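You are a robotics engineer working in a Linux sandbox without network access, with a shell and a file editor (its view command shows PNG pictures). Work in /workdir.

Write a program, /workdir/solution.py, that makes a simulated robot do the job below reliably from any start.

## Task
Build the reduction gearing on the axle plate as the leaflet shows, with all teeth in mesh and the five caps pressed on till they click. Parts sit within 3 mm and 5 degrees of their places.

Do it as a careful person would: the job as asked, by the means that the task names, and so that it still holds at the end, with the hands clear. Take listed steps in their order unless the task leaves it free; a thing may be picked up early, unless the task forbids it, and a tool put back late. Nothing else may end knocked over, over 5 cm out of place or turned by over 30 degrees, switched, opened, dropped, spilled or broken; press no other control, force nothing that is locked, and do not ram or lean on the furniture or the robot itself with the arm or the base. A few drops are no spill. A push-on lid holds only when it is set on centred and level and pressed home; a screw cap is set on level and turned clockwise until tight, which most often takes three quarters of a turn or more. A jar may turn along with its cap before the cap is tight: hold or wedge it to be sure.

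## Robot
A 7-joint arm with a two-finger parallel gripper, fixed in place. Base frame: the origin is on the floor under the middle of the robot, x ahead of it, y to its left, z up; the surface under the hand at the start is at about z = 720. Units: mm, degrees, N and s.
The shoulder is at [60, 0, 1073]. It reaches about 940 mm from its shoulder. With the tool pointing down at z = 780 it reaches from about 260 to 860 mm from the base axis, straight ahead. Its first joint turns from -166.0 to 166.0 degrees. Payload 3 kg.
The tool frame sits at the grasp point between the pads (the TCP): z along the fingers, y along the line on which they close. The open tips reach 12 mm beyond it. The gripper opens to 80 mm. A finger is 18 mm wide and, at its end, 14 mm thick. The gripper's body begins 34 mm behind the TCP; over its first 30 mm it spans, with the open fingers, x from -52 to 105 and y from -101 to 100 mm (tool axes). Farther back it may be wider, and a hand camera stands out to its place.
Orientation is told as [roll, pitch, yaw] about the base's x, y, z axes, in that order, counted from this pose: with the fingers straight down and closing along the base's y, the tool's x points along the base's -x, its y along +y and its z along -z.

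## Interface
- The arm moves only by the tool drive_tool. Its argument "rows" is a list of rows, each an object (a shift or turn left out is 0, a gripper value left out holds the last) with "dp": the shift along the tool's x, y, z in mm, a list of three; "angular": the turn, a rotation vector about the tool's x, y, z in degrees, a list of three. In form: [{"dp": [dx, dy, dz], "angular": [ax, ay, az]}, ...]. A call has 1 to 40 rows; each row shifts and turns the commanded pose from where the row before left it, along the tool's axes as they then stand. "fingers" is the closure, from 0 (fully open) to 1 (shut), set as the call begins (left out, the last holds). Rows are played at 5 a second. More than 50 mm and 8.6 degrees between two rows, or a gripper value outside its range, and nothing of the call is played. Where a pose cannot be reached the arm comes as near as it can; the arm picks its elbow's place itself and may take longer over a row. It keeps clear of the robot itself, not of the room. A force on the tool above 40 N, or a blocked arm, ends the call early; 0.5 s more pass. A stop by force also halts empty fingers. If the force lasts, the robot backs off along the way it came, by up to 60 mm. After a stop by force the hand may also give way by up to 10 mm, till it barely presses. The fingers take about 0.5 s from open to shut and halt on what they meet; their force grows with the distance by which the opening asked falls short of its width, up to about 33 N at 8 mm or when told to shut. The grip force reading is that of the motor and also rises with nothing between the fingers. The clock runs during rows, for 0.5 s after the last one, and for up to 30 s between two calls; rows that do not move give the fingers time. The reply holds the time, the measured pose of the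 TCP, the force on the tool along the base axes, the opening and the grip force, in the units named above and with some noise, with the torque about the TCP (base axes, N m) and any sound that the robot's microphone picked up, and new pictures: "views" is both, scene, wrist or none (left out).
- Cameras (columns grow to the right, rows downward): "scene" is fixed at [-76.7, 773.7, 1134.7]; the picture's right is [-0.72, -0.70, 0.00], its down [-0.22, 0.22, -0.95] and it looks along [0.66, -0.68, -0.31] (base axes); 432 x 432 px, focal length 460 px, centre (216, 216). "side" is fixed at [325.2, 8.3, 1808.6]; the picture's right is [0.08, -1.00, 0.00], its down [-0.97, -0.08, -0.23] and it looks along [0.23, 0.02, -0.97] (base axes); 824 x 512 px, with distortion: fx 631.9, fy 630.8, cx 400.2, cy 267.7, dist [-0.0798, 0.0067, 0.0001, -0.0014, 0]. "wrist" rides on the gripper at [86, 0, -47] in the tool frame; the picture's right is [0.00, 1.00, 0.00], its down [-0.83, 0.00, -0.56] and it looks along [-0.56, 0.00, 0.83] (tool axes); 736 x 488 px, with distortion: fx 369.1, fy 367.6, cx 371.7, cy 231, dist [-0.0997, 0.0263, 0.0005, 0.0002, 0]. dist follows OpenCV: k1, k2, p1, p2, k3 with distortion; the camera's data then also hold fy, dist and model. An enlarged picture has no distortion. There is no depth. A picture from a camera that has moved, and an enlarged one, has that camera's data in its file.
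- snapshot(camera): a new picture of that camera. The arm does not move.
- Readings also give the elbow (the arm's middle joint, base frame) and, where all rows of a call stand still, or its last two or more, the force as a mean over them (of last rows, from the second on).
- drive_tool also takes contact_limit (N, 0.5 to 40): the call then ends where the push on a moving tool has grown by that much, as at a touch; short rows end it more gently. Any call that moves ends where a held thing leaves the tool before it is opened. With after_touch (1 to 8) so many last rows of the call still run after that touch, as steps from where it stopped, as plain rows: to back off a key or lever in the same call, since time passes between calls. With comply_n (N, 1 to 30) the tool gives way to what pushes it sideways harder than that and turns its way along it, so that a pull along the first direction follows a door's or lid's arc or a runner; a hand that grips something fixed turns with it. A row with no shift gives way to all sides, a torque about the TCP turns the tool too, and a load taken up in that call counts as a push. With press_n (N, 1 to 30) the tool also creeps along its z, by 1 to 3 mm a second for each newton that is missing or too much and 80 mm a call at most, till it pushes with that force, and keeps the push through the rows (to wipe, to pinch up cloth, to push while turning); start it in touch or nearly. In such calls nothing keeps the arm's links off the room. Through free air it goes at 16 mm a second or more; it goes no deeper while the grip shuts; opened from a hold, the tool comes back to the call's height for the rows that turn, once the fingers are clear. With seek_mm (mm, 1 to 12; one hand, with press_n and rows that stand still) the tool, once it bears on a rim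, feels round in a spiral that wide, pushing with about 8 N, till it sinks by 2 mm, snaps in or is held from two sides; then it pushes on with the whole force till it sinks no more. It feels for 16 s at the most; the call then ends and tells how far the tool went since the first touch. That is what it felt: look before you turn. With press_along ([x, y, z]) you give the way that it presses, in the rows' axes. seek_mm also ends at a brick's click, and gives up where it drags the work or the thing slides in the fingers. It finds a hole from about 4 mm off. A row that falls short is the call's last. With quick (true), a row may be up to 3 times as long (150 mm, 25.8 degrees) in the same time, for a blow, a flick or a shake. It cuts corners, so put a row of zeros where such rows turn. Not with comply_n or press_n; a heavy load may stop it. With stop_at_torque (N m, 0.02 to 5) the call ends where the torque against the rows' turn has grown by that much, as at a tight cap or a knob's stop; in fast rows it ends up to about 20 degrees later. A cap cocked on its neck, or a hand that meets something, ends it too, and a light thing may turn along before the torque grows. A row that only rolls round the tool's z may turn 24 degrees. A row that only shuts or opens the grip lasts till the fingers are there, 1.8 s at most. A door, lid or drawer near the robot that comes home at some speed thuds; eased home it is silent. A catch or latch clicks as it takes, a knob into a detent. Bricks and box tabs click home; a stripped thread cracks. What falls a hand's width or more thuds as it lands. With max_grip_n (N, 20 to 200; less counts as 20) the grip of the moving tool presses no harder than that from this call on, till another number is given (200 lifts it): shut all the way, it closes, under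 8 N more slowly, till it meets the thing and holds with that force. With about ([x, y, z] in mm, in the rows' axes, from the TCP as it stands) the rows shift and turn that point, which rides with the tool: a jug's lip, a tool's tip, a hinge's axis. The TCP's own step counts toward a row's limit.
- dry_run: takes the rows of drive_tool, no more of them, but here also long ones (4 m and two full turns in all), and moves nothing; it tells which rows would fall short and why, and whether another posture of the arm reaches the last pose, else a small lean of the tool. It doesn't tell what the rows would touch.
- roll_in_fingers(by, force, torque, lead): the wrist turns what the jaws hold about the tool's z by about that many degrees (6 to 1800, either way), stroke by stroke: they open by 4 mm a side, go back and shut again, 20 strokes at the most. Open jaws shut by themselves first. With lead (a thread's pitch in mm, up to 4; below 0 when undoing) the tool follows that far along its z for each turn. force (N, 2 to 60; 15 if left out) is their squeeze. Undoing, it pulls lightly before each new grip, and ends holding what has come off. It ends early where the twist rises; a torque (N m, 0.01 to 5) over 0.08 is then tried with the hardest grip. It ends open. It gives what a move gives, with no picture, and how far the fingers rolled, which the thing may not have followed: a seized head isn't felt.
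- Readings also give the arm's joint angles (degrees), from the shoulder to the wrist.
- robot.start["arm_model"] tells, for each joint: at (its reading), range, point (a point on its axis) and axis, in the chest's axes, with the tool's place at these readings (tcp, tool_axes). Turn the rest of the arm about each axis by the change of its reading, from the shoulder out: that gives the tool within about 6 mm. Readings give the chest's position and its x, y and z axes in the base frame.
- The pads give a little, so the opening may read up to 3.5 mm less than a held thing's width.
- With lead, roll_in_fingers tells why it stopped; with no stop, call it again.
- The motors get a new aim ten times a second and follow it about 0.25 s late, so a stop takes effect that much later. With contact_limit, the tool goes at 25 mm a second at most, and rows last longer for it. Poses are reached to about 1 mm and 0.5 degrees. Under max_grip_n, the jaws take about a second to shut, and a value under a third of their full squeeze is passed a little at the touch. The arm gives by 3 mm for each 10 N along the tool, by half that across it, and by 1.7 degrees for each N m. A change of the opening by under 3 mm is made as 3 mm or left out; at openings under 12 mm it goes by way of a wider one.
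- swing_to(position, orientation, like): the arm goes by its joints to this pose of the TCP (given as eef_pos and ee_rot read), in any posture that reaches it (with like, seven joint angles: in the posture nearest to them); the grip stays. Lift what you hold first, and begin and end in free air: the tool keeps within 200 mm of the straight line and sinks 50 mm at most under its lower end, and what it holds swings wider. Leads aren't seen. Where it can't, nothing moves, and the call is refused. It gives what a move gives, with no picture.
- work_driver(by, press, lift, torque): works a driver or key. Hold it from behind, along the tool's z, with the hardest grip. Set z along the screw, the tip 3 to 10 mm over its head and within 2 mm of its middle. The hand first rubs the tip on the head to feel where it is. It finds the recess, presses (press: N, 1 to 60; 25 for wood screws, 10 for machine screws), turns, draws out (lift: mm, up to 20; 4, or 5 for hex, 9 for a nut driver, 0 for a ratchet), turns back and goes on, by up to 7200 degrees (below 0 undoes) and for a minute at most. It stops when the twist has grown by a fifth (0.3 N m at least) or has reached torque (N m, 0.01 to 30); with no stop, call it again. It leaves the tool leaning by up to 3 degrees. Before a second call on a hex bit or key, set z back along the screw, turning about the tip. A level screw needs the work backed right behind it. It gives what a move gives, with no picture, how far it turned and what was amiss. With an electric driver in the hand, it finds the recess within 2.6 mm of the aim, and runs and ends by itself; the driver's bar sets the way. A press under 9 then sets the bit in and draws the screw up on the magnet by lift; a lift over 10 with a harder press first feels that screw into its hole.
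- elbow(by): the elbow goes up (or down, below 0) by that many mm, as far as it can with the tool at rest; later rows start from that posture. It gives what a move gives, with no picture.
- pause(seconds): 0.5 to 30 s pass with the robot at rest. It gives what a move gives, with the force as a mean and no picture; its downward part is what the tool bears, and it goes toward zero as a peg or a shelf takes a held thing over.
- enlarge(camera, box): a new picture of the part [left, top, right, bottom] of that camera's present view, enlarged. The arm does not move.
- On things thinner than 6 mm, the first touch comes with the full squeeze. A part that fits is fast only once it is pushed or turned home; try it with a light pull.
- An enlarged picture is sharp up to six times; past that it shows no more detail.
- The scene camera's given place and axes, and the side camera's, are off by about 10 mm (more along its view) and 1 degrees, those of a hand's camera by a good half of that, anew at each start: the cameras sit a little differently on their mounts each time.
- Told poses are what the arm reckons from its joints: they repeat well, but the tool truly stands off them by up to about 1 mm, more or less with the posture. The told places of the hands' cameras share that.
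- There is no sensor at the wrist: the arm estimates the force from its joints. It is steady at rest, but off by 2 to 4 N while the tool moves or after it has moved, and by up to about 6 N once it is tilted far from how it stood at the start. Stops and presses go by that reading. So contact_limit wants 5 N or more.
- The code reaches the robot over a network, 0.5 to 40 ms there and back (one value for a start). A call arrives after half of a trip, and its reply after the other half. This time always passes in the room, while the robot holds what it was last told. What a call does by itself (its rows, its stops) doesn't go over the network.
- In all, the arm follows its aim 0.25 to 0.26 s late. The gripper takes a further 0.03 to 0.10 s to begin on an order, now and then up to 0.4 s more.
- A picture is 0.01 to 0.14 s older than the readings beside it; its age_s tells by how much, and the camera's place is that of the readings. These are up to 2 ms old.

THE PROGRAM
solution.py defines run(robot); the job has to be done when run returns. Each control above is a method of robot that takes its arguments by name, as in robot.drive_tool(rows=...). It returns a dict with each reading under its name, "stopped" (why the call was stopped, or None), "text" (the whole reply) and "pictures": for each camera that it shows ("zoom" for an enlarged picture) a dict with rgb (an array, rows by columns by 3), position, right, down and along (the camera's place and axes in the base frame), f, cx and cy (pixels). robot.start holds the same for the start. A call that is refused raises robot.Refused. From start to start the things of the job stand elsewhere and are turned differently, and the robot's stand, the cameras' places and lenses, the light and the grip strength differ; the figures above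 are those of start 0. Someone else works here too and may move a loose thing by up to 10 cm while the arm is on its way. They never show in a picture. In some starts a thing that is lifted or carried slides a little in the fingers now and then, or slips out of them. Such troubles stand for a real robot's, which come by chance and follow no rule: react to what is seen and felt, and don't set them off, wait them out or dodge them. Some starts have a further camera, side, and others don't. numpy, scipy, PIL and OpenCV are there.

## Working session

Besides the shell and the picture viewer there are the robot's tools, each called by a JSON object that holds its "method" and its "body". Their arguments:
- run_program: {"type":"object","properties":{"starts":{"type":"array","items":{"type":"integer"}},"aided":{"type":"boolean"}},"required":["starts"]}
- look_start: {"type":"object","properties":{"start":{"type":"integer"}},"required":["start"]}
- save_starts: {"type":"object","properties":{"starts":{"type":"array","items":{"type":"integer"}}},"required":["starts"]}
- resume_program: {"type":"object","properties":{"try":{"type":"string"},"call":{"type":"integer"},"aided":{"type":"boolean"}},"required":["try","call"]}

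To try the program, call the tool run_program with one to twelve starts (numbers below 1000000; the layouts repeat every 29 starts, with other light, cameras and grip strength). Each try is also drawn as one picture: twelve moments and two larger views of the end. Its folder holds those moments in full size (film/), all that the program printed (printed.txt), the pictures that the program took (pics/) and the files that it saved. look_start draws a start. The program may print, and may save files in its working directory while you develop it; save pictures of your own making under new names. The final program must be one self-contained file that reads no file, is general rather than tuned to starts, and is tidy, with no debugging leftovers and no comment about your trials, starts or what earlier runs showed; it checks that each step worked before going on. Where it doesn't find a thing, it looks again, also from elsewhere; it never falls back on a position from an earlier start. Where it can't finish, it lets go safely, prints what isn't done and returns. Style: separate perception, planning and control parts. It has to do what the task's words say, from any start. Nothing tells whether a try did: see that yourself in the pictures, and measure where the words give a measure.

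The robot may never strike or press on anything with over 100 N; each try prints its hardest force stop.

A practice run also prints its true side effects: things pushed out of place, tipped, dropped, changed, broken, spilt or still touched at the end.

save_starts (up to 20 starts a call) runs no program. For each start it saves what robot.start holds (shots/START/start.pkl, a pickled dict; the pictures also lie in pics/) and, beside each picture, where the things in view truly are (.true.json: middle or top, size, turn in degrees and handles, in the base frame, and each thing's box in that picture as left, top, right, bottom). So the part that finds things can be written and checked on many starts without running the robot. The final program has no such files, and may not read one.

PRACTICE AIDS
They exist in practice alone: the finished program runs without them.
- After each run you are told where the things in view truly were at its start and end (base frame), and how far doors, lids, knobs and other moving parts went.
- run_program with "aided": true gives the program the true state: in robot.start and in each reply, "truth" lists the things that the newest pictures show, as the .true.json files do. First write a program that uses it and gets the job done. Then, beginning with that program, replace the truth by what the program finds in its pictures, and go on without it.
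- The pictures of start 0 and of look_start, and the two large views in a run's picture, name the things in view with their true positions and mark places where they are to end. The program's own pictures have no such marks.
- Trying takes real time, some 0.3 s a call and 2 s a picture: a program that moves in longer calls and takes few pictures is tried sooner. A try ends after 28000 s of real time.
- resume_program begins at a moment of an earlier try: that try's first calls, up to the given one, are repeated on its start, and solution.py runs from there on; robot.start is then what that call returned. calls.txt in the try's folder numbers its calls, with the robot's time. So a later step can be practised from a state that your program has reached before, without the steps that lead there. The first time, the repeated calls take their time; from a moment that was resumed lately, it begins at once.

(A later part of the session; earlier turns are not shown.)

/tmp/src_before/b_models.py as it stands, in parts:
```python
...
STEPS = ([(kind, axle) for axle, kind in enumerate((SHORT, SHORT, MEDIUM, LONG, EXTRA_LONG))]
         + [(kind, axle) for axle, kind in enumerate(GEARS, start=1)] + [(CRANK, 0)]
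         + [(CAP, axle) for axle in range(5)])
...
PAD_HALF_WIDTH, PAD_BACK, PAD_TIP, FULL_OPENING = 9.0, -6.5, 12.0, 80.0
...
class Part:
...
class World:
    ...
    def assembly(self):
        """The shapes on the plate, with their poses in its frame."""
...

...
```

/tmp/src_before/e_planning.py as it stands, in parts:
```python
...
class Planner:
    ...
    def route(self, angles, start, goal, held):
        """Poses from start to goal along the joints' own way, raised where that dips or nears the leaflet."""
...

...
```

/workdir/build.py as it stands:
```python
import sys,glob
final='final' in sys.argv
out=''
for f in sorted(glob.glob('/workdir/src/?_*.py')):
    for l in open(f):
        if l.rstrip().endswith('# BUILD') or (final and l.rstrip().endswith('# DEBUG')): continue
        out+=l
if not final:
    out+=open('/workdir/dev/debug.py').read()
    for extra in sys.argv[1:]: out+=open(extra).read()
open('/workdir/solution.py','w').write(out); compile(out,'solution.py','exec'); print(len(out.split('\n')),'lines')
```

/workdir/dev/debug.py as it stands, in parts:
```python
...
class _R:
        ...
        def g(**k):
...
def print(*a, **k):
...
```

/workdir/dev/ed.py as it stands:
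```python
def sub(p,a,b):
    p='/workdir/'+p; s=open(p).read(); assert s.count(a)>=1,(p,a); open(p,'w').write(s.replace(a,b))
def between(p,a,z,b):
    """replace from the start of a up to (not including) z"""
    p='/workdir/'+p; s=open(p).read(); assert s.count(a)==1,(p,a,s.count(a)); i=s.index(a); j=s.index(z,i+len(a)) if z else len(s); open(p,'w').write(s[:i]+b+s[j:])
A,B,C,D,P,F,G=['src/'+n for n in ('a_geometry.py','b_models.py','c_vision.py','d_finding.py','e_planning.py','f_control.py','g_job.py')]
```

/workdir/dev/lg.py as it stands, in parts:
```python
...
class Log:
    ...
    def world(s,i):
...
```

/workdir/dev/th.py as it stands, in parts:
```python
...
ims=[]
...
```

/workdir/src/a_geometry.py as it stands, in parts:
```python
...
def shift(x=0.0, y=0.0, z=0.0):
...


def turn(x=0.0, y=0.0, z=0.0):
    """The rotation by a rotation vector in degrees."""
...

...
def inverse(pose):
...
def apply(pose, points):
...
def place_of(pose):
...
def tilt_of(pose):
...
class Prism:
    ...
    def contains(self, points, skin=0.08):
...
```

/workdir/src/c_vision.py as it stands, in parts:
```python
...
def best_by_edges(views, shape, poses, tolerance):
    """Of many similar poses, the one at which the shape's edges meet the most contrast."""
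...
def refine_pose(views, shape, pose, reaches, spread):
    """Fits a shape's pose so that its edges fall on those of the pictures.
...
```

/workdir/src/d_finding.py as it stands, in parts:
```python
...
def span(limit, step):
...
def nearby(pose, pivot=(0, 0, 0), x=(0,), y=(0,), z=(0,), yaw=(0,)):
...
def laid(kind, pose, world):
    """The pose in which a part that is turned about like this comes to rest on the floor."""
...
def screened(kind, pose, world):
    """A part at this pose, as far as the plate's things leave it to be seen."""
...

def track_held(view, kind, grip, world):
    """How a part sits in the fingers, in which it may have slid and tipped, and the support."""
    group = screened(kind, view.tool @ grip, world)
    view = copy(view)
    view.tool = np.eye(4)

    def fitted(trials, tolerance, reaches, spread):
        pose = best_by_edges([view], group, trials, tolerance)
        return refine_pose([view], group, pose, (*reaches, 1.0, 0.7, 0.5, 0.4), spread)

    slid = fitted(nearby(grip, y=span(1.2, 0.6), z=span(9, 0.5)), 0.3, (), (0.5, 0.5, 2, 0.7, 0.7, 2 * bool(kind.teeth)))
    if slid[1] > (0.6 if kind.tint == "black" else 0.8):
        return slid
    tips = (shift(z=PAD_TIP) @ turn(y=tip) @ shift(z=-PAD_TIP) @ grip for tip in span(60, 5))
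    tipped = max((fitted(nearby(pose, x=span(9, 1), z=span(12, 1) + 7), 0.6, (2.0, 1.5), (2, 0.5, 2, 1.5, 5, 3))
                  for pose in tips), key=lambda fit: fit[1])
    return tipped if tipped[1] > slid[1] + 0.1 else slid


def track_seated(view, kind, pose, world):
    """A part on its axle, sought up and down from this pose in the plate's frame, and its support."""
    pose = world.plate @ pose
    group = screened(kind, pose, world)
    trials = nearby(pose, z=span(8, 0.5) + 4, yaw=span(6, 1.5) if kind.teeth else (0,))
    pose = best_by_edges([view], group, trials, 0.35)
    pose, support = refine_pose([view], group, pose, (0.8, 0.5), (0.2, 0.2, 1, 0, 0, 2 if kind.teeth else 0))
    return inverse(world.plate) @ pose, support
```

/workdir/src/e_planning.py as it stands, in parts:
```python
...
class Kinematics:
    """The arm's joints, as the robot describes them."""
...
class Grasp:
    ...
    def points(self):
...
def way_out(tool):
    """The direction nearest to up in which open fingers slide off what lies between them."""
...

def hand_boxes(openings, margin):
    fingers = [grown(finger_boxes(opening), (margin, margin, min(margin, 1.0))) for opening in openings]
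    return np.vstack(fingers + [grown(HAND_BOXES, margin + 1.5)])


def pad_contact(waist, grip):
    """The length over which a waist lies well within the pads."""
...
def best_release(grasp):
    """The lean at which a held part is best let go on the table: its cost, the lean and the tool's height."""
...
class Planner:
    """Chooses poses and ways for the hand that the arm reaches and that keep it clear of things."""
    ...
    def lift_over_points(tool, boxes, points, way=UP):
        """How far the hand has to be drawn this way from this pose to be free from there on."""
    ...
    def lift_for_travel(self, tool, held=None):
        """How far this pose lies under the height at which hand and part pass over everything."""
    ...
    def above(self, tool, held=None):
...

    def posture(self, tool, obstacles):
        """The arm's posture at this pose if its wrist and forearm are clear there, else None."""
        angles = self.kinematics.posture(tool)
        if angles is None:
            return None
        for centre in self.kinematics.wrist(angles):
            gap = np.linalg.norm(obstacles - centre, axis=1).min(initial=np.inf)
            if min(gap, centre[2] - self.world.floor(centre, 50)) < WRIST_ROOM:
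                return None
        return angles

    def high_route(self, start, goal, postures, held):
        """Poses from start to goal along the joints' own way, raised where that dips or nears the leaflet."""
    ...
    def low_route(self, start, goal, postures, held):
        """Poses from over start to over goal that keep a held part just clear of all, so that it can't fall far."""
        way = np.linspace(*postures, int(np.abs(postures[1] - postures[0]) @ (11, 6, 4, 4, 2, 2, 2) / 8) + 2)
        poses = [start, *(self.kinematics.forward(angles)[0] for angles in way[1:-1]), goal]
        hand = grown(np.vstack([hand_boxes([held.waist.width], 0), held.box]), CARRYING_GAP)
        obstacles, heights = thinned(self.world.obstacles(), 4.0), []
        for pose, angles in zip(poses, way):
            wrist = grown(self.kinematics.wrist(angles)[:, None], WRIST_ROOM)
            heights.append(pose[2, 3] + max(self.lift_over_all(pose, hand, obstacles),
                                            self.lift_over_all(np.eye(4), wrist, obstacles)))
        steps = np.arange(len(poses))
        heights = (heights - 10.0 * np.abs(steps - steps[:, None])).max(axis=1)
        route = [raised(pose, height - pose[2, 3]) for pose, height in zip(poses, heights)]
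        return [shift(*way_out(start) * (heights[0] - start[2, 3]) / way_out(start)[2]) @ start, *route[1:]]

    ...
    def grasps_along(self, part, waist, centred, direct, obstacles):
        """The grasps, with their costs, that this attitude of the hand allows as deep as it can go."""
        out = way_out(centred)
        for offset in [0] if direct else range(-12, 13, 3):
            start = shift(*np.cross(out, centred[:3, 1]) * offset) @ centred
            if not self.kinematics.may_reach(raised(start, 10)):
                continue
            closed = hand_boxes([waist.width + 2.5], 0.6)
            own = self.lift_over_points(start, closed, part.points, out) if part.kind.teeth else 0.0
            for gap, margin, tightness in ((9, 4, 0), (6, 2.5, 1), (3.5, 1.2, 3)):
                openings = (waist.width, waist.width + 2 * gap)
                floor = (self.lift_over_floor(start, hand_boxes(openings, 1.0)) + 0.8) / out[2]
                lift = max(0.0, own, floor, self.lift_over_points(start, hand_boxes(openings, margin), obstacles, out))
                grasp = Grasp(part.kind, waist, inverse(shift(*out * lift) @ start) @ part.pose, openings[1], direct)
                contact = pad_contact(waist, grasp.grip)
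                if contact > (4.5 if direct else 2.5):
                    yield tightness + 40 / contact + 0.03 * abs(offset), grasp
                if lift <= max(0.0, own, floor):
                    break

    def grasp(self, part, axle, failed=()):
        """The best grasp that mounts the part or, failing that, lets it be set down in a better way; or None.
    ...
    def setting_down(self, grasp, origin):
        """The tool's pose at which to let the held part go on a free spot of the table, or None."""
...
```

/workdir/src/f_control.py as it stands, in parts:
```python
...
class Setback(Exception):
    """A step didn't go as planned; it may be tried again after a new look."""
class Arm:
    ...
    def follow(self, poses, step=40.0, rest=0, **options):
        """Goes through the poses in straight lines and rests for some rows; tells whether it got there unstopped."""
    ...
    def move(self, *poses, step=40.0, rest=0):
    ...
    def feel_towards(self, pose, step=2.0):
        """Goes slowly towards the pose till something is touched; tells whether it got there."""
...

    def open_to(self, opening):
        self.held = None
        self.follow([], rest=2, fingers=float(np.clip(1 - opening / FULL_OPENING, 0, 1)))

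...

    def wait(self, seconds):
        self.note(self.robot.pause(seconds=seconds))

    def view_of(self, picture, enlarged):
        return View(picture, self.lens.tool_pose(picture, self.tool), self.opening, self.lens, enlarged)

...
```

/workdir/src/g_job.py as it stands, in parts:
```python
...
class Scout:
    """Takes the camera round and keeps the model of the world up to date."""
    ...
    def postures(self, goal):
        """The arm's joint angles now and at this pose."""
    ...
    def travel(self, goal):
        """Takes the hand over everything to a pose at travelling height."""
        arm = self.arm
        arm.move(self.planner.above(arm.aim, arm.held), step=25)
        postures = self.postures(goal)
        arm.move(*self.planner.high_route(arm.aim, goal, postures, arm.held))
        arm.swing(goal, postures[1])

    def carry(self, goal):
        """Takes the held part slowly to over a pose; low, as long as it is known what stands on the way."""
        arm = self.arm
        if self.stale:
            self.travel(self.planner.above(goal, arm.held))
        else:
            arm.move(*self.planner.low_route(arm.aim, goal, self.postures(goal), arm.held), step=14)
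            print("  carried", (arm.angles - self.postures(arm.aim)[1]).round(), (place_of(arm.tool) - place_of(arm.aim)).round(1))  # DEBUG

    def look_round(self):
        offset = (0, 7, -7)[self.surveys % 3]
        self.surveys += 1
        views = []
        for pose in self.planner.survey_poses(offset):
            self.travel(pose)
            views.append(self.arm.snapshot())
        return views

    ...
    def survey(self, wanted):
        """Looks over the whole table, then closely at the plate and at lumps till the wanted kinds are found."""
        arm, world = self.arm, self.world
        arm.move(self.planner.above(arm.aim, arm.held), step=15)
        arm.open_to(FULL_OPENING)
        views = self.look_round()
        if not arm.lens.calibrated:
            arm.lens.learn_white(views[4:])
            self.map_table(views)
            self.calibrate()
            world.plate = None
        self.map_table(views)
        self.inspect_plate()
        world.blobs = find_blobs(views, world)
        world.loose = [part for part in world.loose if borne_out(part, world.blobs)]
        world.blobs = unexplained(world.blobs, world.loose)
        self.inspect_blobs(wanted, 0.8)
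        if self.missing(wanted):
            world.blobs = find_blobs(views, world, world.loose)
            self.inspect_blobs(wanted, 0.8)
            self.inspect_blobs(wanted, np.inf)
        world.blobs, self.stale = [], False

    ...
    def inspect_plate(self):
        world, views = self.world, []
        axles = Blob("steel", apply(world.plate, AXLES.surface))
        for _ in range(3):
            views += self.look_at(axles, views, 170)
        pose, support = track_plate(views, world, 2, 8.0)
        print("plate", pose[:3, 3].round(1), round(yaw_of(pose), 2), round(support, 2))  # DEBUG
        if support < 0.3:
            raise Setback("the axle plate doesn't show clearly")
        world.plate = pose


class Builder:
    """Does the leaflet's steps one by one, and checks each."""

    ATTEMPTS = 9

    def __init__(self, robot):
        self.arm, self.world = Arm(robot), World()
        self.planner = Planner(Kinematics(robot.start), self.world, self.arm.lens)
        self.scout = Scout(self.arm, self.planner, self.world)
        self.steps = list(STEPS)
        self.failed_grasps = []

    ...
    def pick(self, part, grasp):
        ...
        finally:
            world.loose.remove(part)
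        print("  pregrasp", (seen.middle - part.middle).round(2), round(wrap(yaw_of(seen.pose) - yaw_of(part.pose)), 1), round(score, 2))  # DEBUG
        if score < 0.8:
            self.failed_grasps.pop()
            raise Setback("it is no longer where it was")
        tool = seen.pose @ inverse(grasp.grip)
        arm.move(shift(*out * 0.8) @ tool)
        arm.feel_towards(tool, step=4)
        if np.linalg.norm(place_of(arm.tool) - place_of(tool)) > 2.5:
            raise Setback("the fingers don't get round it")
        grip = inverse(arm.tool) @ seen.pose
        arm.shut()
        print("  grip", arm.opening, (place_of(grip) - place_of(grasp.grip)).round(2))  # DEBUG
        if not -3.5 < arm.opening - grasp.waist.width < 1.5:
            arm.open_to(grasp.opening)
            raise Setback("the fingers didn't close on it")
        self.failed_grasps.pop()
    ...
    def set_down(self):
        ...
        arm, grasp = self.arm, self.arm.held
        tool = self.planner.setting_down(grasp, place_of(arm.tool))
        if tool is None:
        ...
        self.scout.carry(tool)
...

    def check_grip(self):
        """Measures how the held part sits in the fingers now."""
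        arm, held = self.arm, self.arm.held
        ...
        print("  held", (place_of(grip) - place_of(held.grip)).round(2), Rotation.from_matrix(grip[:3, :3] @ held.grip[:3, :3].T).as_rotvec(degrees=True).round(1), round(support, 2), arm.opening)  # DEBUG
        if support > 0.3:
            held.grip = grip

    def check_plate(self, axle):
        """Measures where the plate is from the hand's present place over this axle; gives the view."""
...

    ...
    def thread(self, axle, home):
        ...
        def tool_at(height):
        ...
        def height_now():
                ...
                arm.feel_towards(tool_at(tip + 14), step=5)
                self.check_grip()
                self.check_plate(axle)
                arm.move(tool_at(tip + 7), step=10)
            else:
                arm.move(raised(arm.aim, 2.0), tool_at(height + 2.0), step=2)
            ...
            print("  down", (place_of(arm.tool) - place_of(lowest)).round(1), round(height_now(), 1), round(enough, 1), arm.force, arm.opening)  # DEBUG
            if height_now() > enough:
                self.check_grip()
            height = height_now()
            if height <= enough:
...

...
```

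View /workdir/pics/a.png

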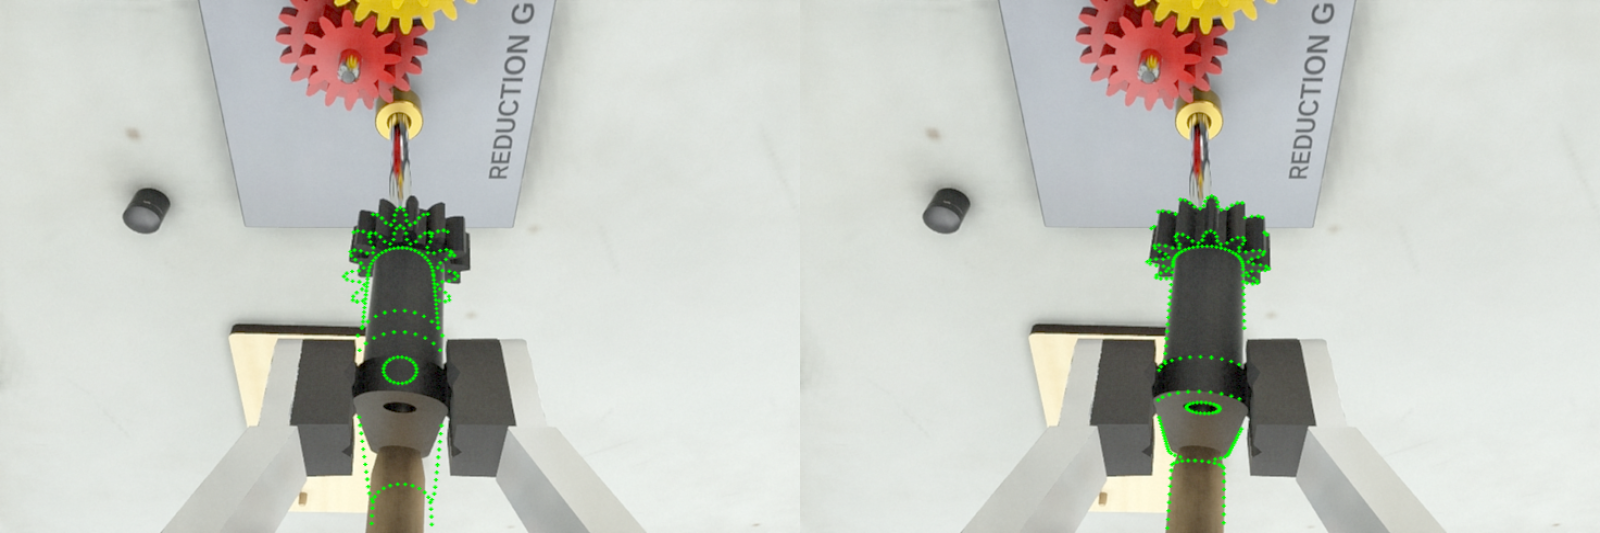

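```bash
cd /workdir && python - <<'E'
import sys; sys.path.insert(0,'dev')
from ed import *
between(D,'def track_held','def track_seated','''def track_held(view, kind, grip, world):
    """How a part sits in the fingers, in which it may have slid and tipped, and the support."""
    group = screened(kind, view.tool @ grip, world)
    view = copy(view)
    view.tool = np.eye(4)
    pose = best_by_edges([view], group, nearby(grip, y=span(1.2, 0.6), z=span(9, 0.5)), 0.3)
    slid = refine_pose([view], group, pose, (1.0, 0.7, 0.5, 0.4), (0.5, 0.5, 2, 0.7, 0.7, 2 * bool(kind.teeth)))
    if slid[1] > (0.62 if kind.tint == "black" else 0.8):
        return slid

    def best_fits(turned, **shifts):
        poses = (shift(z=PAD_TIP) @ turn(*angles) @ shift(z=-PAD_TIP) @ start for start, angles in turned)
        fits = [refine_pose([view], group, best_by_edges([view], group, nearby(start, **shifts), 0.6),
                            (2.0, 1.5, 1.0, 0.7, 0.5, 0.4), (2, 0.5, 2, 3, 5, 3)) for start in poses]
        return sorted(fits, key=lambda fit: -fit[1])[:3]

    rough = best_fits(product([grip], product([0], span(80, 5), [0])), x=span(10, 1), z=span(14, 1) + 5)
    tipped = best_fits(product([fit[0] for fit in rough], product(span(3, 3), [0], span(6, 6))), z=span(2, 1))[0]
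    return tipped if tipped[1] > slid[1] + 0.1 else slid


''')
# fingers
between(F,'    def open_to','    def wait','''    def work_fingers(self, closure, rest):
        """Sets the closure, once more if a stop halts the fingers."""
        any(self.follow([], rest=rest, fingers=float(closure)) for _ in range(3))

    def open_to(self, opening):
        self.held = None
        self.work_fingers(np.clip(1 - opening / FULL_OPENING, 0, 1), 2)

    def shut(self):
        self.work_fingers(1, 3)

    def realign(self):
        """Takes the measured pose as the commanded one, so that the errors of many rows don't add up."""
        print("  realign", (place_of(self.tool) - place_of(self.aim)).round(1), Rotation.from_matrix(self.tool[:3, :3] @ self.aim[:3, :3].T).as_rotvec(degrees=True).round(1))  # DEBUG
        self.aim = self.tool.copy()

''')
sub(F,"        any(self.follow([], rest=rest, fingers=float(closure)) for _ in range(3))\n","""        for _ in range(3):
            if self.follow([], rest=rest, fingers=float(closure)):
                break
""")
between(F,'    def wait','    def view_of','')
sub(P,"own = self.lift_over_points(start, closed, part.points, out) if","own = self.lift_over_points(start, closed, part.points, out) + 1.0 if")
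between(G,'    def carry','    def look_round','''    def carry(self, goal):
        """Takes the held part to over a pose: low and slowly, if the way is known and the hand about upright."""
        arm = self.arm
        if self.stale or min(tilt_of(arm.aim), tilt_of(goal)) < 143:
            self.travel(self.planner.above(goal, arm.held))
        else:
            arm.move(*self.planner.low_route(arm.aim, goal, self.postures(goal), arm.held), step=14, rest=1)
            arm.realign()

''')
sub(G,"        arm.move(self.planner.above(arm.aim, arm.held), step=25)\n","        arm.move(self.planner.drawn_out(arm.aim, arm.held), step=25 if arm.held is None else 12)\n")
sub(G,"        arm.move(*self.planner.high_route(arm.aim, goal, postures, arm.held))\n","        arm.move(*self.planner.high_route(arm.aim, goal, postures, arm.held), step=40 if arm.held is None else 12)\n")
sub(G,"        arm.move(self.planner.above(arm.aim, arm.held), step=15)\n","        arm.move(self.planner.drawn_out(arm.aim), step=15)\n")
sub(P,'''    def posture(self, tool, obstacles):''','''    def drawn_out(self, tool, held=None):
        """The pose at travelling height that the hand gets to by its way out."""
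        return along_way_out(tool, max(0.0, self.lift_for_travel(tool, held)))

    def posture(self, tool, obstacles):''')
sub(P,'''def hand_boxes(''','''def along_way_out(tool, height):
    return shift(*way_out(tool) * height / way_out(tool)[2]) @ tool


def hand_boxes(''')
sub(P,"[shift(*way_out(start) * (heights[0] - start[2, 3]) / way_out(start)[2]) @ start, *route[1:]]","[along_way_out(start, heights[0] - start[2, 3]), *route[1:]]")
between(G,'''        tool = self.planner.setting_down(''','''        arm.feel_towards(tool, step=4)
        print("   at"''','''        origin = place_of(arm.tool)
        for _ in range(3):
            tool, planned = self.planner.setting_down(grasp, origin), grasp.points
            if tool is None:
                raise Setback("there is no free spot to set it down")
            print("  set down", place_of(tool).round(), np.round(best_release(grasp), 1), round(tilt_of(tool @ grasp.grip)), (apply(tool, grasp.points)[:, 2].min() - 720).round(1))  # DEBUG
            self.scout.carry(tool)
            if not self.check_grip() or np.abs(grasp.points - planned).max() < 2.5:
                break
''')
between(G,'''        if support > 0.3:
            held.grip = grip''','''    def check_plate''','''        if support > 0.48:
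            held.grip = grip
        return support > 0.48

    def check_upright_grip(self):
        held = self.arm.held
        if not self.check_grip() or tilt_of(held.grip) < 176 or pad_contact(held.waist, held.grip) < 0.5:
            raise Setback("it has shifted in the fingers")

''')
sub(G,'"""Measures how the held part sits in the fingers now."""','"""Measures how the held part sits in the fingers now; tells whether that shows clearly."""')
sub(G,'''                self.check_grip()
                self.check_plate(axle)
                arm.move(tool_at(tip + 7), step=10)
''','''                self.check_upright_grip()
                self.check_plate(axle)
                arm.move(tool_at(tip + 10), step=10)
                arm.realign()
                arm.move(tool_at(tip + 6))
''')
sub(G,'''            if height_now() > enough:
                self.check_grip()
''','''            if height_now() > enough:
                self.check_upright_grip()
''')
E
OMP_NUM_THREADS=1 python dev/th.py 019_start2:112,114 019_start9:151,153 019_start5:117,120; cut -c1-170 runs/019_start5/out.txt | grep -v "^#.*held\|^#.*  plate\|  down" | head -70
```

```text
112 hand crank [595.0, 171.0, 822.0] 13 -> [594.6 171.2 820.8] 13 0.88 3s contact 5.8
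114 hand crank [596.0, 171.0, 819.0] 13 -> [596.7 164.3 820.2] 16 0.49 3s contact 9.5
151 hand crank [630.0, 129.0, 818.0] 36 -> [630.2 128.2 817.8] 36 0.86 3s contact 3.9
153 hand crank [632.0, 119.0, 788.0] 74 -> [631.8 102.7 820.6] 81 0.62 3s contact 0.0
117 extra long spacer [520.0, 111.0, 815.0] 30 -> [519.6 111.  814.6] 30 0.97 2s contact 5.7
120 extra long spacer [519.0, 110.0, 811.0] 33 -> [518.6 109.8 810.7] 33 0.97 2s contact 5.7
STEP short spacer 0
calibration 9 [ -3.7    2.9   13.87  -0.66  -0.21  -0.08  -7.7  -10.29  -8.02  -0.03   0.01  -0.05] 0.14707811899772424 [ 629.53559818 -175.39128895  720.00765731]
#21 #22 #23 plate [588.1 127.9 719.9] -93.37 0.06
The short spacer for axle 1: the axle plate doesn't show clearly; looking again.
STEP short spacer 0
#36 #37 #38 plate [533.3 180.1 719.9] -94.32 0.53
#39 #40 inspect blue 2393 [703. 157. 737.] 2 ('blue gear', array([713.2, 159.4, 727.3]), 719.8, 0) 1.86
#41 #42 inspect yellow 2189 [590. -43. 740.] 2 ('yellow gear', array([598.2, -43.1, 727.5]), 720.0, 0) 1.8
#43 #44 inspect green 1747 [435. 183. 737.] 2 ('green gear', array([439.3, 184. , 727.6]), 720.1, 0) 1.73
#45 #46 inspect red 1323 [ 622. -173.  735.] 2 ('red gear', array([ 629.4, -175.7,  727.1]), 719.6, 0) 1.88
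#47 #48 inspect black 1289 [440.  65. 743.] 2 ('hand crank', array([435.6,  59.3, 748. ]), 720.0, 0) 1.69
#49 #50 inspect yellow 771 [814. 433. 741.] 2 ('extra long spacer', array([815.1, 433.1, 737. ]), 720.0, 0) 1.72
#51 #52 inspect yellow 432 [718. 235. 738.] 2 ('long spacer', array([719.1, 235.1, 732.9]), 719.9, 0) 1.88
#53 #54 inspect yellow 201 [456. 305. 731.] 2 ('short spacer', array([457.7, 306. , 725.1]), 720.1, 0) 1.88
#55 #56 inspect yellow 183 [526. 312. 730.] 2 ('short spacer', array([527.5, 312.5, 724.7]), 719.7, 0) 1.87
#57 #58 inspect black 179 [ 782. -213.  730.] 2 ('axle cap', array([ 783.9, -214.6,  725.6]), 719.8, 0) 1.85
#59 #60 inspect black 173 [787. -85. 729.] 2 ('axle cap', array([789. , -85.8, 726.1]), 720.3, 0) 1.84
#61 #62 inspect black 165 [708. -42. 730.] 2 ('axle cap', array([710.2, -42.7, 726.3]), 720.5, 0) 1.84
#63 #64 inspect yellow 162 [575. 340. 738.] 2 ('medium spacer', array([576.1, 340.4, 735.1]), 726.1, 0) 1.79
#65 #66 inspect black 157 [677.  71. 729.] 2 ('axle cap', array([678.6,  71.3, 726. ]), 720.2, 0) 1.88
#67 #68 inspect black 145 [754. 229. 729.] 2 ('axle cap', array([754.7, 229. , 726.3]), 720.5, 0) 1.81
  grasp True 6.0 34 [ 0.   0.  13.8] 0 6.7
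#69   pregrasp [ 0.41 -0.01  0.  ] -0.0 1.91
  grip 14.8 [ 0.29 -0.03 -0.4 ]
  carried [-1. -0.  1.  0. -0. -0.  0.] [-0.1 -0.2 -0.3]
  seated [-0.03  0.01  0.32] 0.0 0.78
STEP short spacer 1
  grasp False 6.2 34 [ 6.   0.  13.8] 0 6.7
#73   pregrasp [0.42 0.01 0.  ] -0.0 1.94
  grip 15.2 [ 0.06  0.12 -0.5 ]
  set down [452. 392. 733.] [ 0.1  2.  13.3] 2 0.2
  carried [ 4.  0. -3. -0.  5.  0. -4.] [-0.  -0.3 -1. ]
   at [-0.3 -0.4  0.3]
#74 #75 #76 inspect yellow 282 [448. 388. 725.] 3 ('short spacer', array([447.6, 388.2, 724.2]), 719.2, 0) 1.86
STEP short spacer 1
  grasp True 6.0 34 [ 0.   0.  13.8] 0 6.7
#77   pregrasp [ 0.76 -0.47  0.  ] -0.0 1.92
  grip 14.4 [-0.01 -0.07 -0.2 ]
  carried [ 29.   3. -26.  -1.  28.   3. -20.] [ 0.3 -0.3 -0.3]
  seated [-0.05  0.07 -0.16] 0.0 0.89
STEP medium spacer 2
  grasp True 2.8 34 [ 0.   0.  13.8] 0 14.6
#81   pregrasp [-0.05 -0.25  0.  ] -0.0 1.92
  grip 15.2 [-0.25  0.2  -0.7 ]
  carried [-19.   1.  17.  -0. -18.   1.  13.] [-0.7  0.  -0.3]
  seated [ 0.   -0.02 -0.44] 0.0 0.86
STEP long spacer 3
  grasp True 2.9 34 [ 0.   0.  20.8] 0 15.2
#85   pregrasp [ 0.03 -0.11  0.  ] -0.0 1.92
  grip 15.2 [0.08 0.14 0.05]
  carried [-35.   4.  32.  -1. -29.   3.  21.] [-0.4 -0.1  0. ]
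  seated [-0.01 -0.02 -0.24] 0.0 0.77
STEP extra long spacer 4
  grasp False 4.0 34 [13.8 -0.  24.8] 32 17.1
#89   pregrasp [ 0.77 -0.03  0.  ] 0.0 1.92
  grip 14.8 [ 0.07 -0.11  0.04]
  set down [452. 392. 748.] [ 0.3 32.  27.8] 0 0.0
  carried [ -34.    8.   20.   12. -137.  -30.  113.] [ 1.3 -1.1 -0.8]
   at [ 1.2 -1.2  0.5]
#90 #91 inspect yellow 698 [454. 392. 737.] 2 ('extra long spacer', array([453.6, 391.8, 737.2]), 720.2, 0) 1.89
STEP extra long spacer 4
  grasp True 2.7 34 [ 0.   0.  28.8] 0 15.2
#92   pregrasp [0.19 0.18 0.  ] 0.0 1.91
  grip 15.6 [ 0.07  0.4  -0.05]
  STOP stopped in row 37: the held thing left the tool; the commanded pose is now the measured one [501.3, 291.0, 772.1] [-3.0, 0.5, -1.7]
The extra long spacer for axle 5: the extra long spacer is no longer between the fingers; looking again.
STEP extra long spacer 4
#105 #106 #107 plate [533.3 179.9 720.3] -94.38 0.55
#108 #109 inspect yellow 546 [532. 306. 734.] 2 ('extra long spacer', array([534.9, 307.8, 727.2]), 726.5, 88) 1.61
  grasp False 55.1 41.0 [ -9.8 -17.    7.9] 90 3.7
```

```bash
cd /workdir && python - <<'E'
import sys; sys.path.insert(0,'dev')
from ed import *
between(D,'''        return sorted(fits, key=lambda fit: -fit[1])[:3]''','''def track_seated''','''        return sorted(fits, key=lambda fit: -fit[1])[:5]

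    tipped = best_fits(product([grip], product([0], span(80, 4), [0])), x=span(10, 1), z=span(14, 1) + 5)
    for turns in (product(span(3, 3), [0], span(6, 6)), product([0], span(6, 3), [0])):
        tipped = best_fits(product([fit[0] for fit in tipped], turns), x=span(6, 1), z=span(5, 1))
    return tipped[0] if tipped[0][1] > slid[1] + 0.1 else slid


''')
sub(G,"support > 0.48","support > 0.5")
E
OMP_NUM_THREADS=1 python dev/th.py 019_start2:112,114,117,120,130 019_start9:151 019_start5:117; grep -A44 "doesn't go down" runs/019_start2/out.txt | cut -c1-170
```

```text
112 hand crank [595.0, 171.0, 822.0] 13 -> [594.6 171.3 820.8] 13 0.88 6s contact 5.7
114 hand crank [596.0, 171.0, 819.0] 13 -> [595.8 171.2 817.5] 13 0.89 6s contact 5.9
117 hand crank [596.0, 170.0, 819.0] 13 -> [595.7 170.  817.6] 13 0.82 6s contact 6.0
120 hand crank [596.0, 172.0, 819.0] 13 -> [595.2 172.2 817.2] 13 0.85 6s contact 6.1
130 hand crank [596.0, 173.0, 832.0] 13 -> [595.6 173.  830.6] 13 0.84 6s contact 6.3
151 hand crank [630.0, 129.0, 818.0] 36 -> [630.3 128.2 817.8] 36 0.84 6s contact 3.9
117 extra long spacer [520.0, 111.0, 815.0] 30 -> [519.6 111.1 814.5] 30 0.97 4s contact 5.6
The hand crank for axle 1: it doesn't go down its axle; looking again.
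STEP hand crank 0
  set down [454. 355. 765.] [ 0.1  0.  45.1] 2 0.0
   at [0.  0.2 0. ]
#145 #146 #147 inspect black 1540 [462. 363. 746.] 3 ('hand crank', array([499.4, 332.2, 752. ]), 724.1, 1) 0.41
#160 #161 #162 plate [604.6 104.4 720. ] -87.89 0.66
#163 #164 inspect black 2364 [493. 337. 744.] 2 ('hand crank', array([501.9, 350.7, 730.5]), 734.9, 99) 1.47
  grasp False 5.1 30 [-50.8  32.   10.6] 88 12.6
#165   pregrasp [ 0.07  0.16 -0.  ] -0.5 1.5
  grip 10.9 [ 0.63 -0.71  0.28]
  set down [454. 355. 771.] [  1.  -86.   51.5] 2 0.2
  STOP stopped in row 27: the held thing left the tool; the commanded pose is now the measured one [452.4, 343.9, 798.6] [-1.8, 2.9, -1.5]
The hand crank for axle 1: the hand crank is no longer between the fingers; looking again.
STEP hand crank 0
#178 #179 #180 plate [604.5 104.5 720.2] -87.9 0.67
#181 #182 inspect black 1723 [458. 255. 739.] 2 ('hand crank', array([468. , 263.7, 730.3]), 734.8, 99) 1.47
  grasp False 9.8 30 [-51.  -32.   -4.2] 104 11.1
#183   pregrasp [ 0.07 -0.11  0.  ] 0.0 1.81
  grip 10.9 [-0.23  1.21 -0.97]
  set down [454. 355. 775.] [  5.3 -88.   54.8] 16 0.0
  carried [-5.  0.  7. -1. -5.  3.  2.] [-0.4  0.4  0.9]
   at [-0.4  0.7 -0. ]
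#184 #185 inspect black 1540 [475. 360. 748.] 2 ('hand crank', array([470. , 365.1, 748.1]), 720.1, 0) 1.7
STEP hand crank 0
  grasp True 2.7 36 [ 0.   0.  33.8] 0 15.3
#186   pregrasp [-0.2   0.29 -0.  ] 0.1 1.64
  grip 17.0 [0.29 0.3  0.45]
  STOP stopped in row 19: the held thing left the tool; the commanded pose is now the measured one [586.7, 188.6, 814.5] [-0.8, 1.3, -0.8]
The hand crank for axle 1: the hand crank is no longer between the fingers; looking again.
STEP hand crank 0
#199 #200 #201 plate [604.6 104.5 720.1] -87.93 0.64
#202 #203 inspect black 1474 [578. 198. 764.] 2 ('hand crank', array([580.4, 206. , 761.3]), 733.3, 0) 1.36
  grasp True 3.0 36 [ 0.   0.  33.8] 0 15.3
#204   pregrasp [ 0.4  -0.76  0.  ] 0.3 1.46
  grip 18.0 [0.26 0.12 0.35]
  carried [ 5. -0. -5.  0.  4. -0. -3.] [-0.3  0.2  0.3]
#205   held [ 0.14 -0.09 -0.65] [ 0.1 -0.3 -0.2] 0.7 18.0
#206   plate [-0.1  -0.24  0.17] 720.2 -87.88 0.57
  down [-0.2 -0.5  0.2] -0.8 4.0 [-1.1 -0.5  2.6] 18.0
#207   held [ 0.2   0.04 -0.3 ] [-0.1 -0.2 -0.1] 0.73 18.0
  crank -0.2
#208   plate [ 0.1  -0.3  -0.22] 720.0 -87.92 0.63
  seated [-0.04 -0.13 -0.34] 0.0 0.77
STEP axle cap 0
  grasp False 5.9 33 [-5.6  0.  14.7] 12 7.7
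```

```bash
cd /workdir && sed -i 's/ATTEMPTS = 9/ATTEMPTS = 18/' src/g_job.py && cat > dev/mc.py <<'E'
import sys,io,contextlib; sys.path.insert(0,'/workdir/dev')
from lg import *
L=Log(sys.argv[1]); rng=np.random.default_rng(1)
picks=[i for i,e in enumerate(L.E) if e['tag']=='pick']
def world_at(n):
    i=next(i for i in picks if sum(map(len,L.E[i]['stacks']))==n); return L.world(i),L.view(i)
for n in map(int,sys.argv[2].split(',')):
    w,v=world_at(n); kind,axle=STEPS[n]; pl=Planner(Kinematics(L.start),w,v.lens); out=[]; t=time.time()
    while len(out)<int(sys.argv[3]):
        tilt=rng.choice([0,90,180]) if not kind.teeth else rng.choice([0,180])
        loc=shift(rng.uniform(-75,100),rng.uniform(-32,32),30)@turn(z=rng.uniform(0,360))@turn(y=tilt)@shift(*-kind.shape.middle)
        p=Part(kind,laid(kind,w.plate@loc,w))
        pts=apply(inverse(w.plate),p.points)
        if any(pr.contains(apply(inverse(ps),pts)).any() for sh,ps in w.assembly()[1:] for pr in sh.prisms): continue
        w.loose.append(p)
        with contextlib.redirect_stdout(io.StringIO()): g=pl.grasp(p,axle)
        w.loose.remove(p); m=apply(inverse(w.plate),p.middle)
        out.append('%d,%d,%d:%s'%(m[0],m[1],tilt,'NONE' if g is None else 'D' if g.direct else round(best_release(g)[0])))
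    print(n,kind.name,'%.0fs'%(time.time()-t),sum('NONE' in o for o in out),' '.join(out),flush=True)
E
(OMP_NUM_THREADS=1 timeout 560 python dev/mc.py 019_start7 0,2,4,6 14 > /tmp/m1 2>&1 & OMP_NUM_THREADS=1 timeout 560 python dev/mc.py 019_start7 10,13,8,9 14 > /tmp/m2 2>&1; wait); cat /tmp/m1 /tmp/m2
```

```text
(no output)
```

```bash
cd /workdir && OMP_NUM_THREADS=1 timeout 100 python -X faulthandler -c "
import faulthandler,sys; faulthandler.dump_traceback_later(60,exit=True)
sys.argv=['x','019_start7','0','1']; exec(open('dev/mc.py').read())" 2>&1 | tail -12
```

```text
0 short spacer 40s 0 91,-22,90:4
```

```bash
cd /workdir && python - <<'E'
import sys; sys.path.insert(0,'dev')
from ed import *
between(B,'''    steps = 1 / (directions + 1e-9)''','''@dataclass(eq=False)
class Part''','''    steps = 1 / (np.atleast_2d(directions).T + 1e-9)
    starts, farthest = np.ascontiguousarray(points.T) * steps, np.full(len(points), -np.inf)
    for low, high in boxes[..., None] * steps:
        enter, leave = (np.minimum(low, high) - starts).max(axis=0), (np.maximum(low, high) - starts).min(axis=0)
        np.maximum(farthest, leave, out=farthest, where=enter < leave)
    return farthest


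''')
E
OMP_NUM_THREADS=1 timeout 200 python -m cProfile -s tottime dev/mc.py 019_start7 0 1 2>&1 | head -22 | cut -c1-150
```

```text
0 short spacer 6s 0 91,-22,90:4
         4299383 function calls (4281570 primitive calls) in 6.647 seconds

   Ordered by: internal time

   ncalls  tottime  percall  cumtime  percall filename:lineno(function)
     9409    2.201    0.000    3.125    0.000 b_models.py:118(leaving_distance)
   363433    0.730    0.000    0.730    0.000 {method 'reduce' of 'numpy.ufunc' objects}
    60784    0.420    0.000    0.430    0.000 a_geometry.py:52(apply)
    41175    0.214    0.000    0.591    0.000 b_models.py:103(finger_boxes)
     9473    0.214    0.000    0.502    0.000 b_models.py:183(floor)
    63530    0.205    0.000    0.205    0.000 b_models.py:110(grown)
    50727    0.202    0.000    0.297    0.000 a_geometry.py:45(inverse)
    63806    0.119    0.000    0.259    0.000 shape_base.py:220(vstack)
      458    0.111    0.000    5.760    0.013 e_planning.py:313(grasps_along)
    79211    0.109    0.000    0.150    0.000 _twodim_base_impl.py:176(eye)
    46214    0.091    0.000    0.091    0.000 {built-in method numpy.array}
    73217    0.091    0.000    0.134    0.000 shape_base.py:80(atleast_2d)
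     9410    0.083    0.000    0.220    0.000 e_planning.py:112(pad_contact)
   179051    0.067    0.000    0.459    0.000 {method 'max' of 'numpy.ndarray' objects}
     9491    0.066    0.000    0.066    0.000 b_models.py:114(box_corners)
    22356    0.062    0.000    0.977    0.000 e_planning.py:107(hand_boxes)
```

```bash
cd /workdir && (OMP_NUM_THREADS=1 timeout 560 python dev/mc.py 019_start7 0,2,4,6 14 > /tmp/m1 2>&1 & OMP_NUM_THREADS=1 timeout 560 python dev/mc.py 019_start7 10,13,8,9 14 > /tmp/m2 2>&1; wait); cat /tmp/m1 /tmp/m2
```

```text
0 short spacer 150s 3 91,-22,90:4 -20,-4,90:NONE 21,-30,0:0 4,-23,0:0 -39,-15,0:NONE 9,30,0:0 51,2,0:NONE 94,1,180:0 34,17,0:0 -68,1,180:0 -64,9,180:0 -29,21,0:0 14,16,90:40 44,18,90:5
2 medium spacer 77s 2 65,-19,180:0 75,24,0:D -27,-31,180:0 36,19,180:0 9,25,180:0 28,-30,0:D 69,24,90:5 -64,20,180:0 -9,-11,180:0 -5,-31,180:0 -1,-25,0:D 76,8,90:NONE 20,-19,0:D -32,-15,90:NONE
4 extra long spacer 15s 1 58,12,180:0 -9,-5,0:D 27,21,90:NONE 63,16,180:0 85,12,180:0 13,18,0:D 16,-22,180:0 53,-19,180:0 -34,21,0:D 97,16,180:0 -72,0,180:0 83,-30,180:0 99,-15,0:D 66,8,0:D
6 yellow gear 156s 1 6,24,0:NONE -71,20,0:D -69,19,0:D 37,-29,180:41 67,30,180:17 90,29,180:17 94,31,180:17 88,25,0:D 76,26,180:17 86,27,0:D 71,27,0:D 77,23,0:D 81,25,180:17 43,-28,180:41
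10 axle cap 210s 12 91,-22,90:NONE 21,-30,0:NONE 4,-23,0:NONE 9,30,0:NONE 94,1,180:NONE 14,16,90:NONE 65,-19,180:NONE 75,24,0:NONE -27,-31,180:45 9,25,180:NONE 28,-30,0:NONE 69,24,90:NONE -64,20,180:41 -5,-31,180:NONE
13 axle cap 246s 13 -1,-25,0:NONE 76,8,90:NONE 20,-19,0:NONE 58,12,180:NONE 27,21,90:NONE 63,16,180:NONE 85,12,180:NONE 13,18,0:NONE 16,-22,180:NONE 53,-19,180:NONE 97,16,180:49 37,-7,0:NONE -72,0,180:NONE 83,-30,180:NONE
```

```bash
cd /workdir && cat > dev/drop.py <<'E'

_rng = np.random.default_rng(int(time.time() * 1000) % 100000); _dropped = set()
_carry = Scout.carry
def _c(self, goal):
    arm, b = self.arm, _B[0]
    n = len(b.steps)
    if sys._getframe(1).f_code.co_name == 'thread' and n not in _dropped:
        _dropped.add(n)
        if _rng.random() < (0.22 if n > 10 else 0.35):
            route = self.planner.low_route(arm.aim, goal, self.postures(goal), arm.held)
            high = [i for i, p in enumerate(route) if apply(p, arm.held.points)[:, 2].min() > 750]
            arm.move(*route[:_rng.choice(high) + 1], step=14)
            print('DROP', arm.held.kind.name, apply(inverse(self.world.plate), place_of(arm.tool)).round())
            w = arm.held.waist.width; arm.held = None
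            arm.follow([arm.aim @ turn(*_rng.normal(size=2) * 2.5, 0) @ shift(*_rng.normal(size=2) * 3, -3)], step=1.5, fingers=1 - (w + 5) / 80)
            raise Setback('dropped for a test')
    return _carry(self, goal)
Scout.carry = _c
E
python build.py dev/drop.py
```

```text
2115 lines
```

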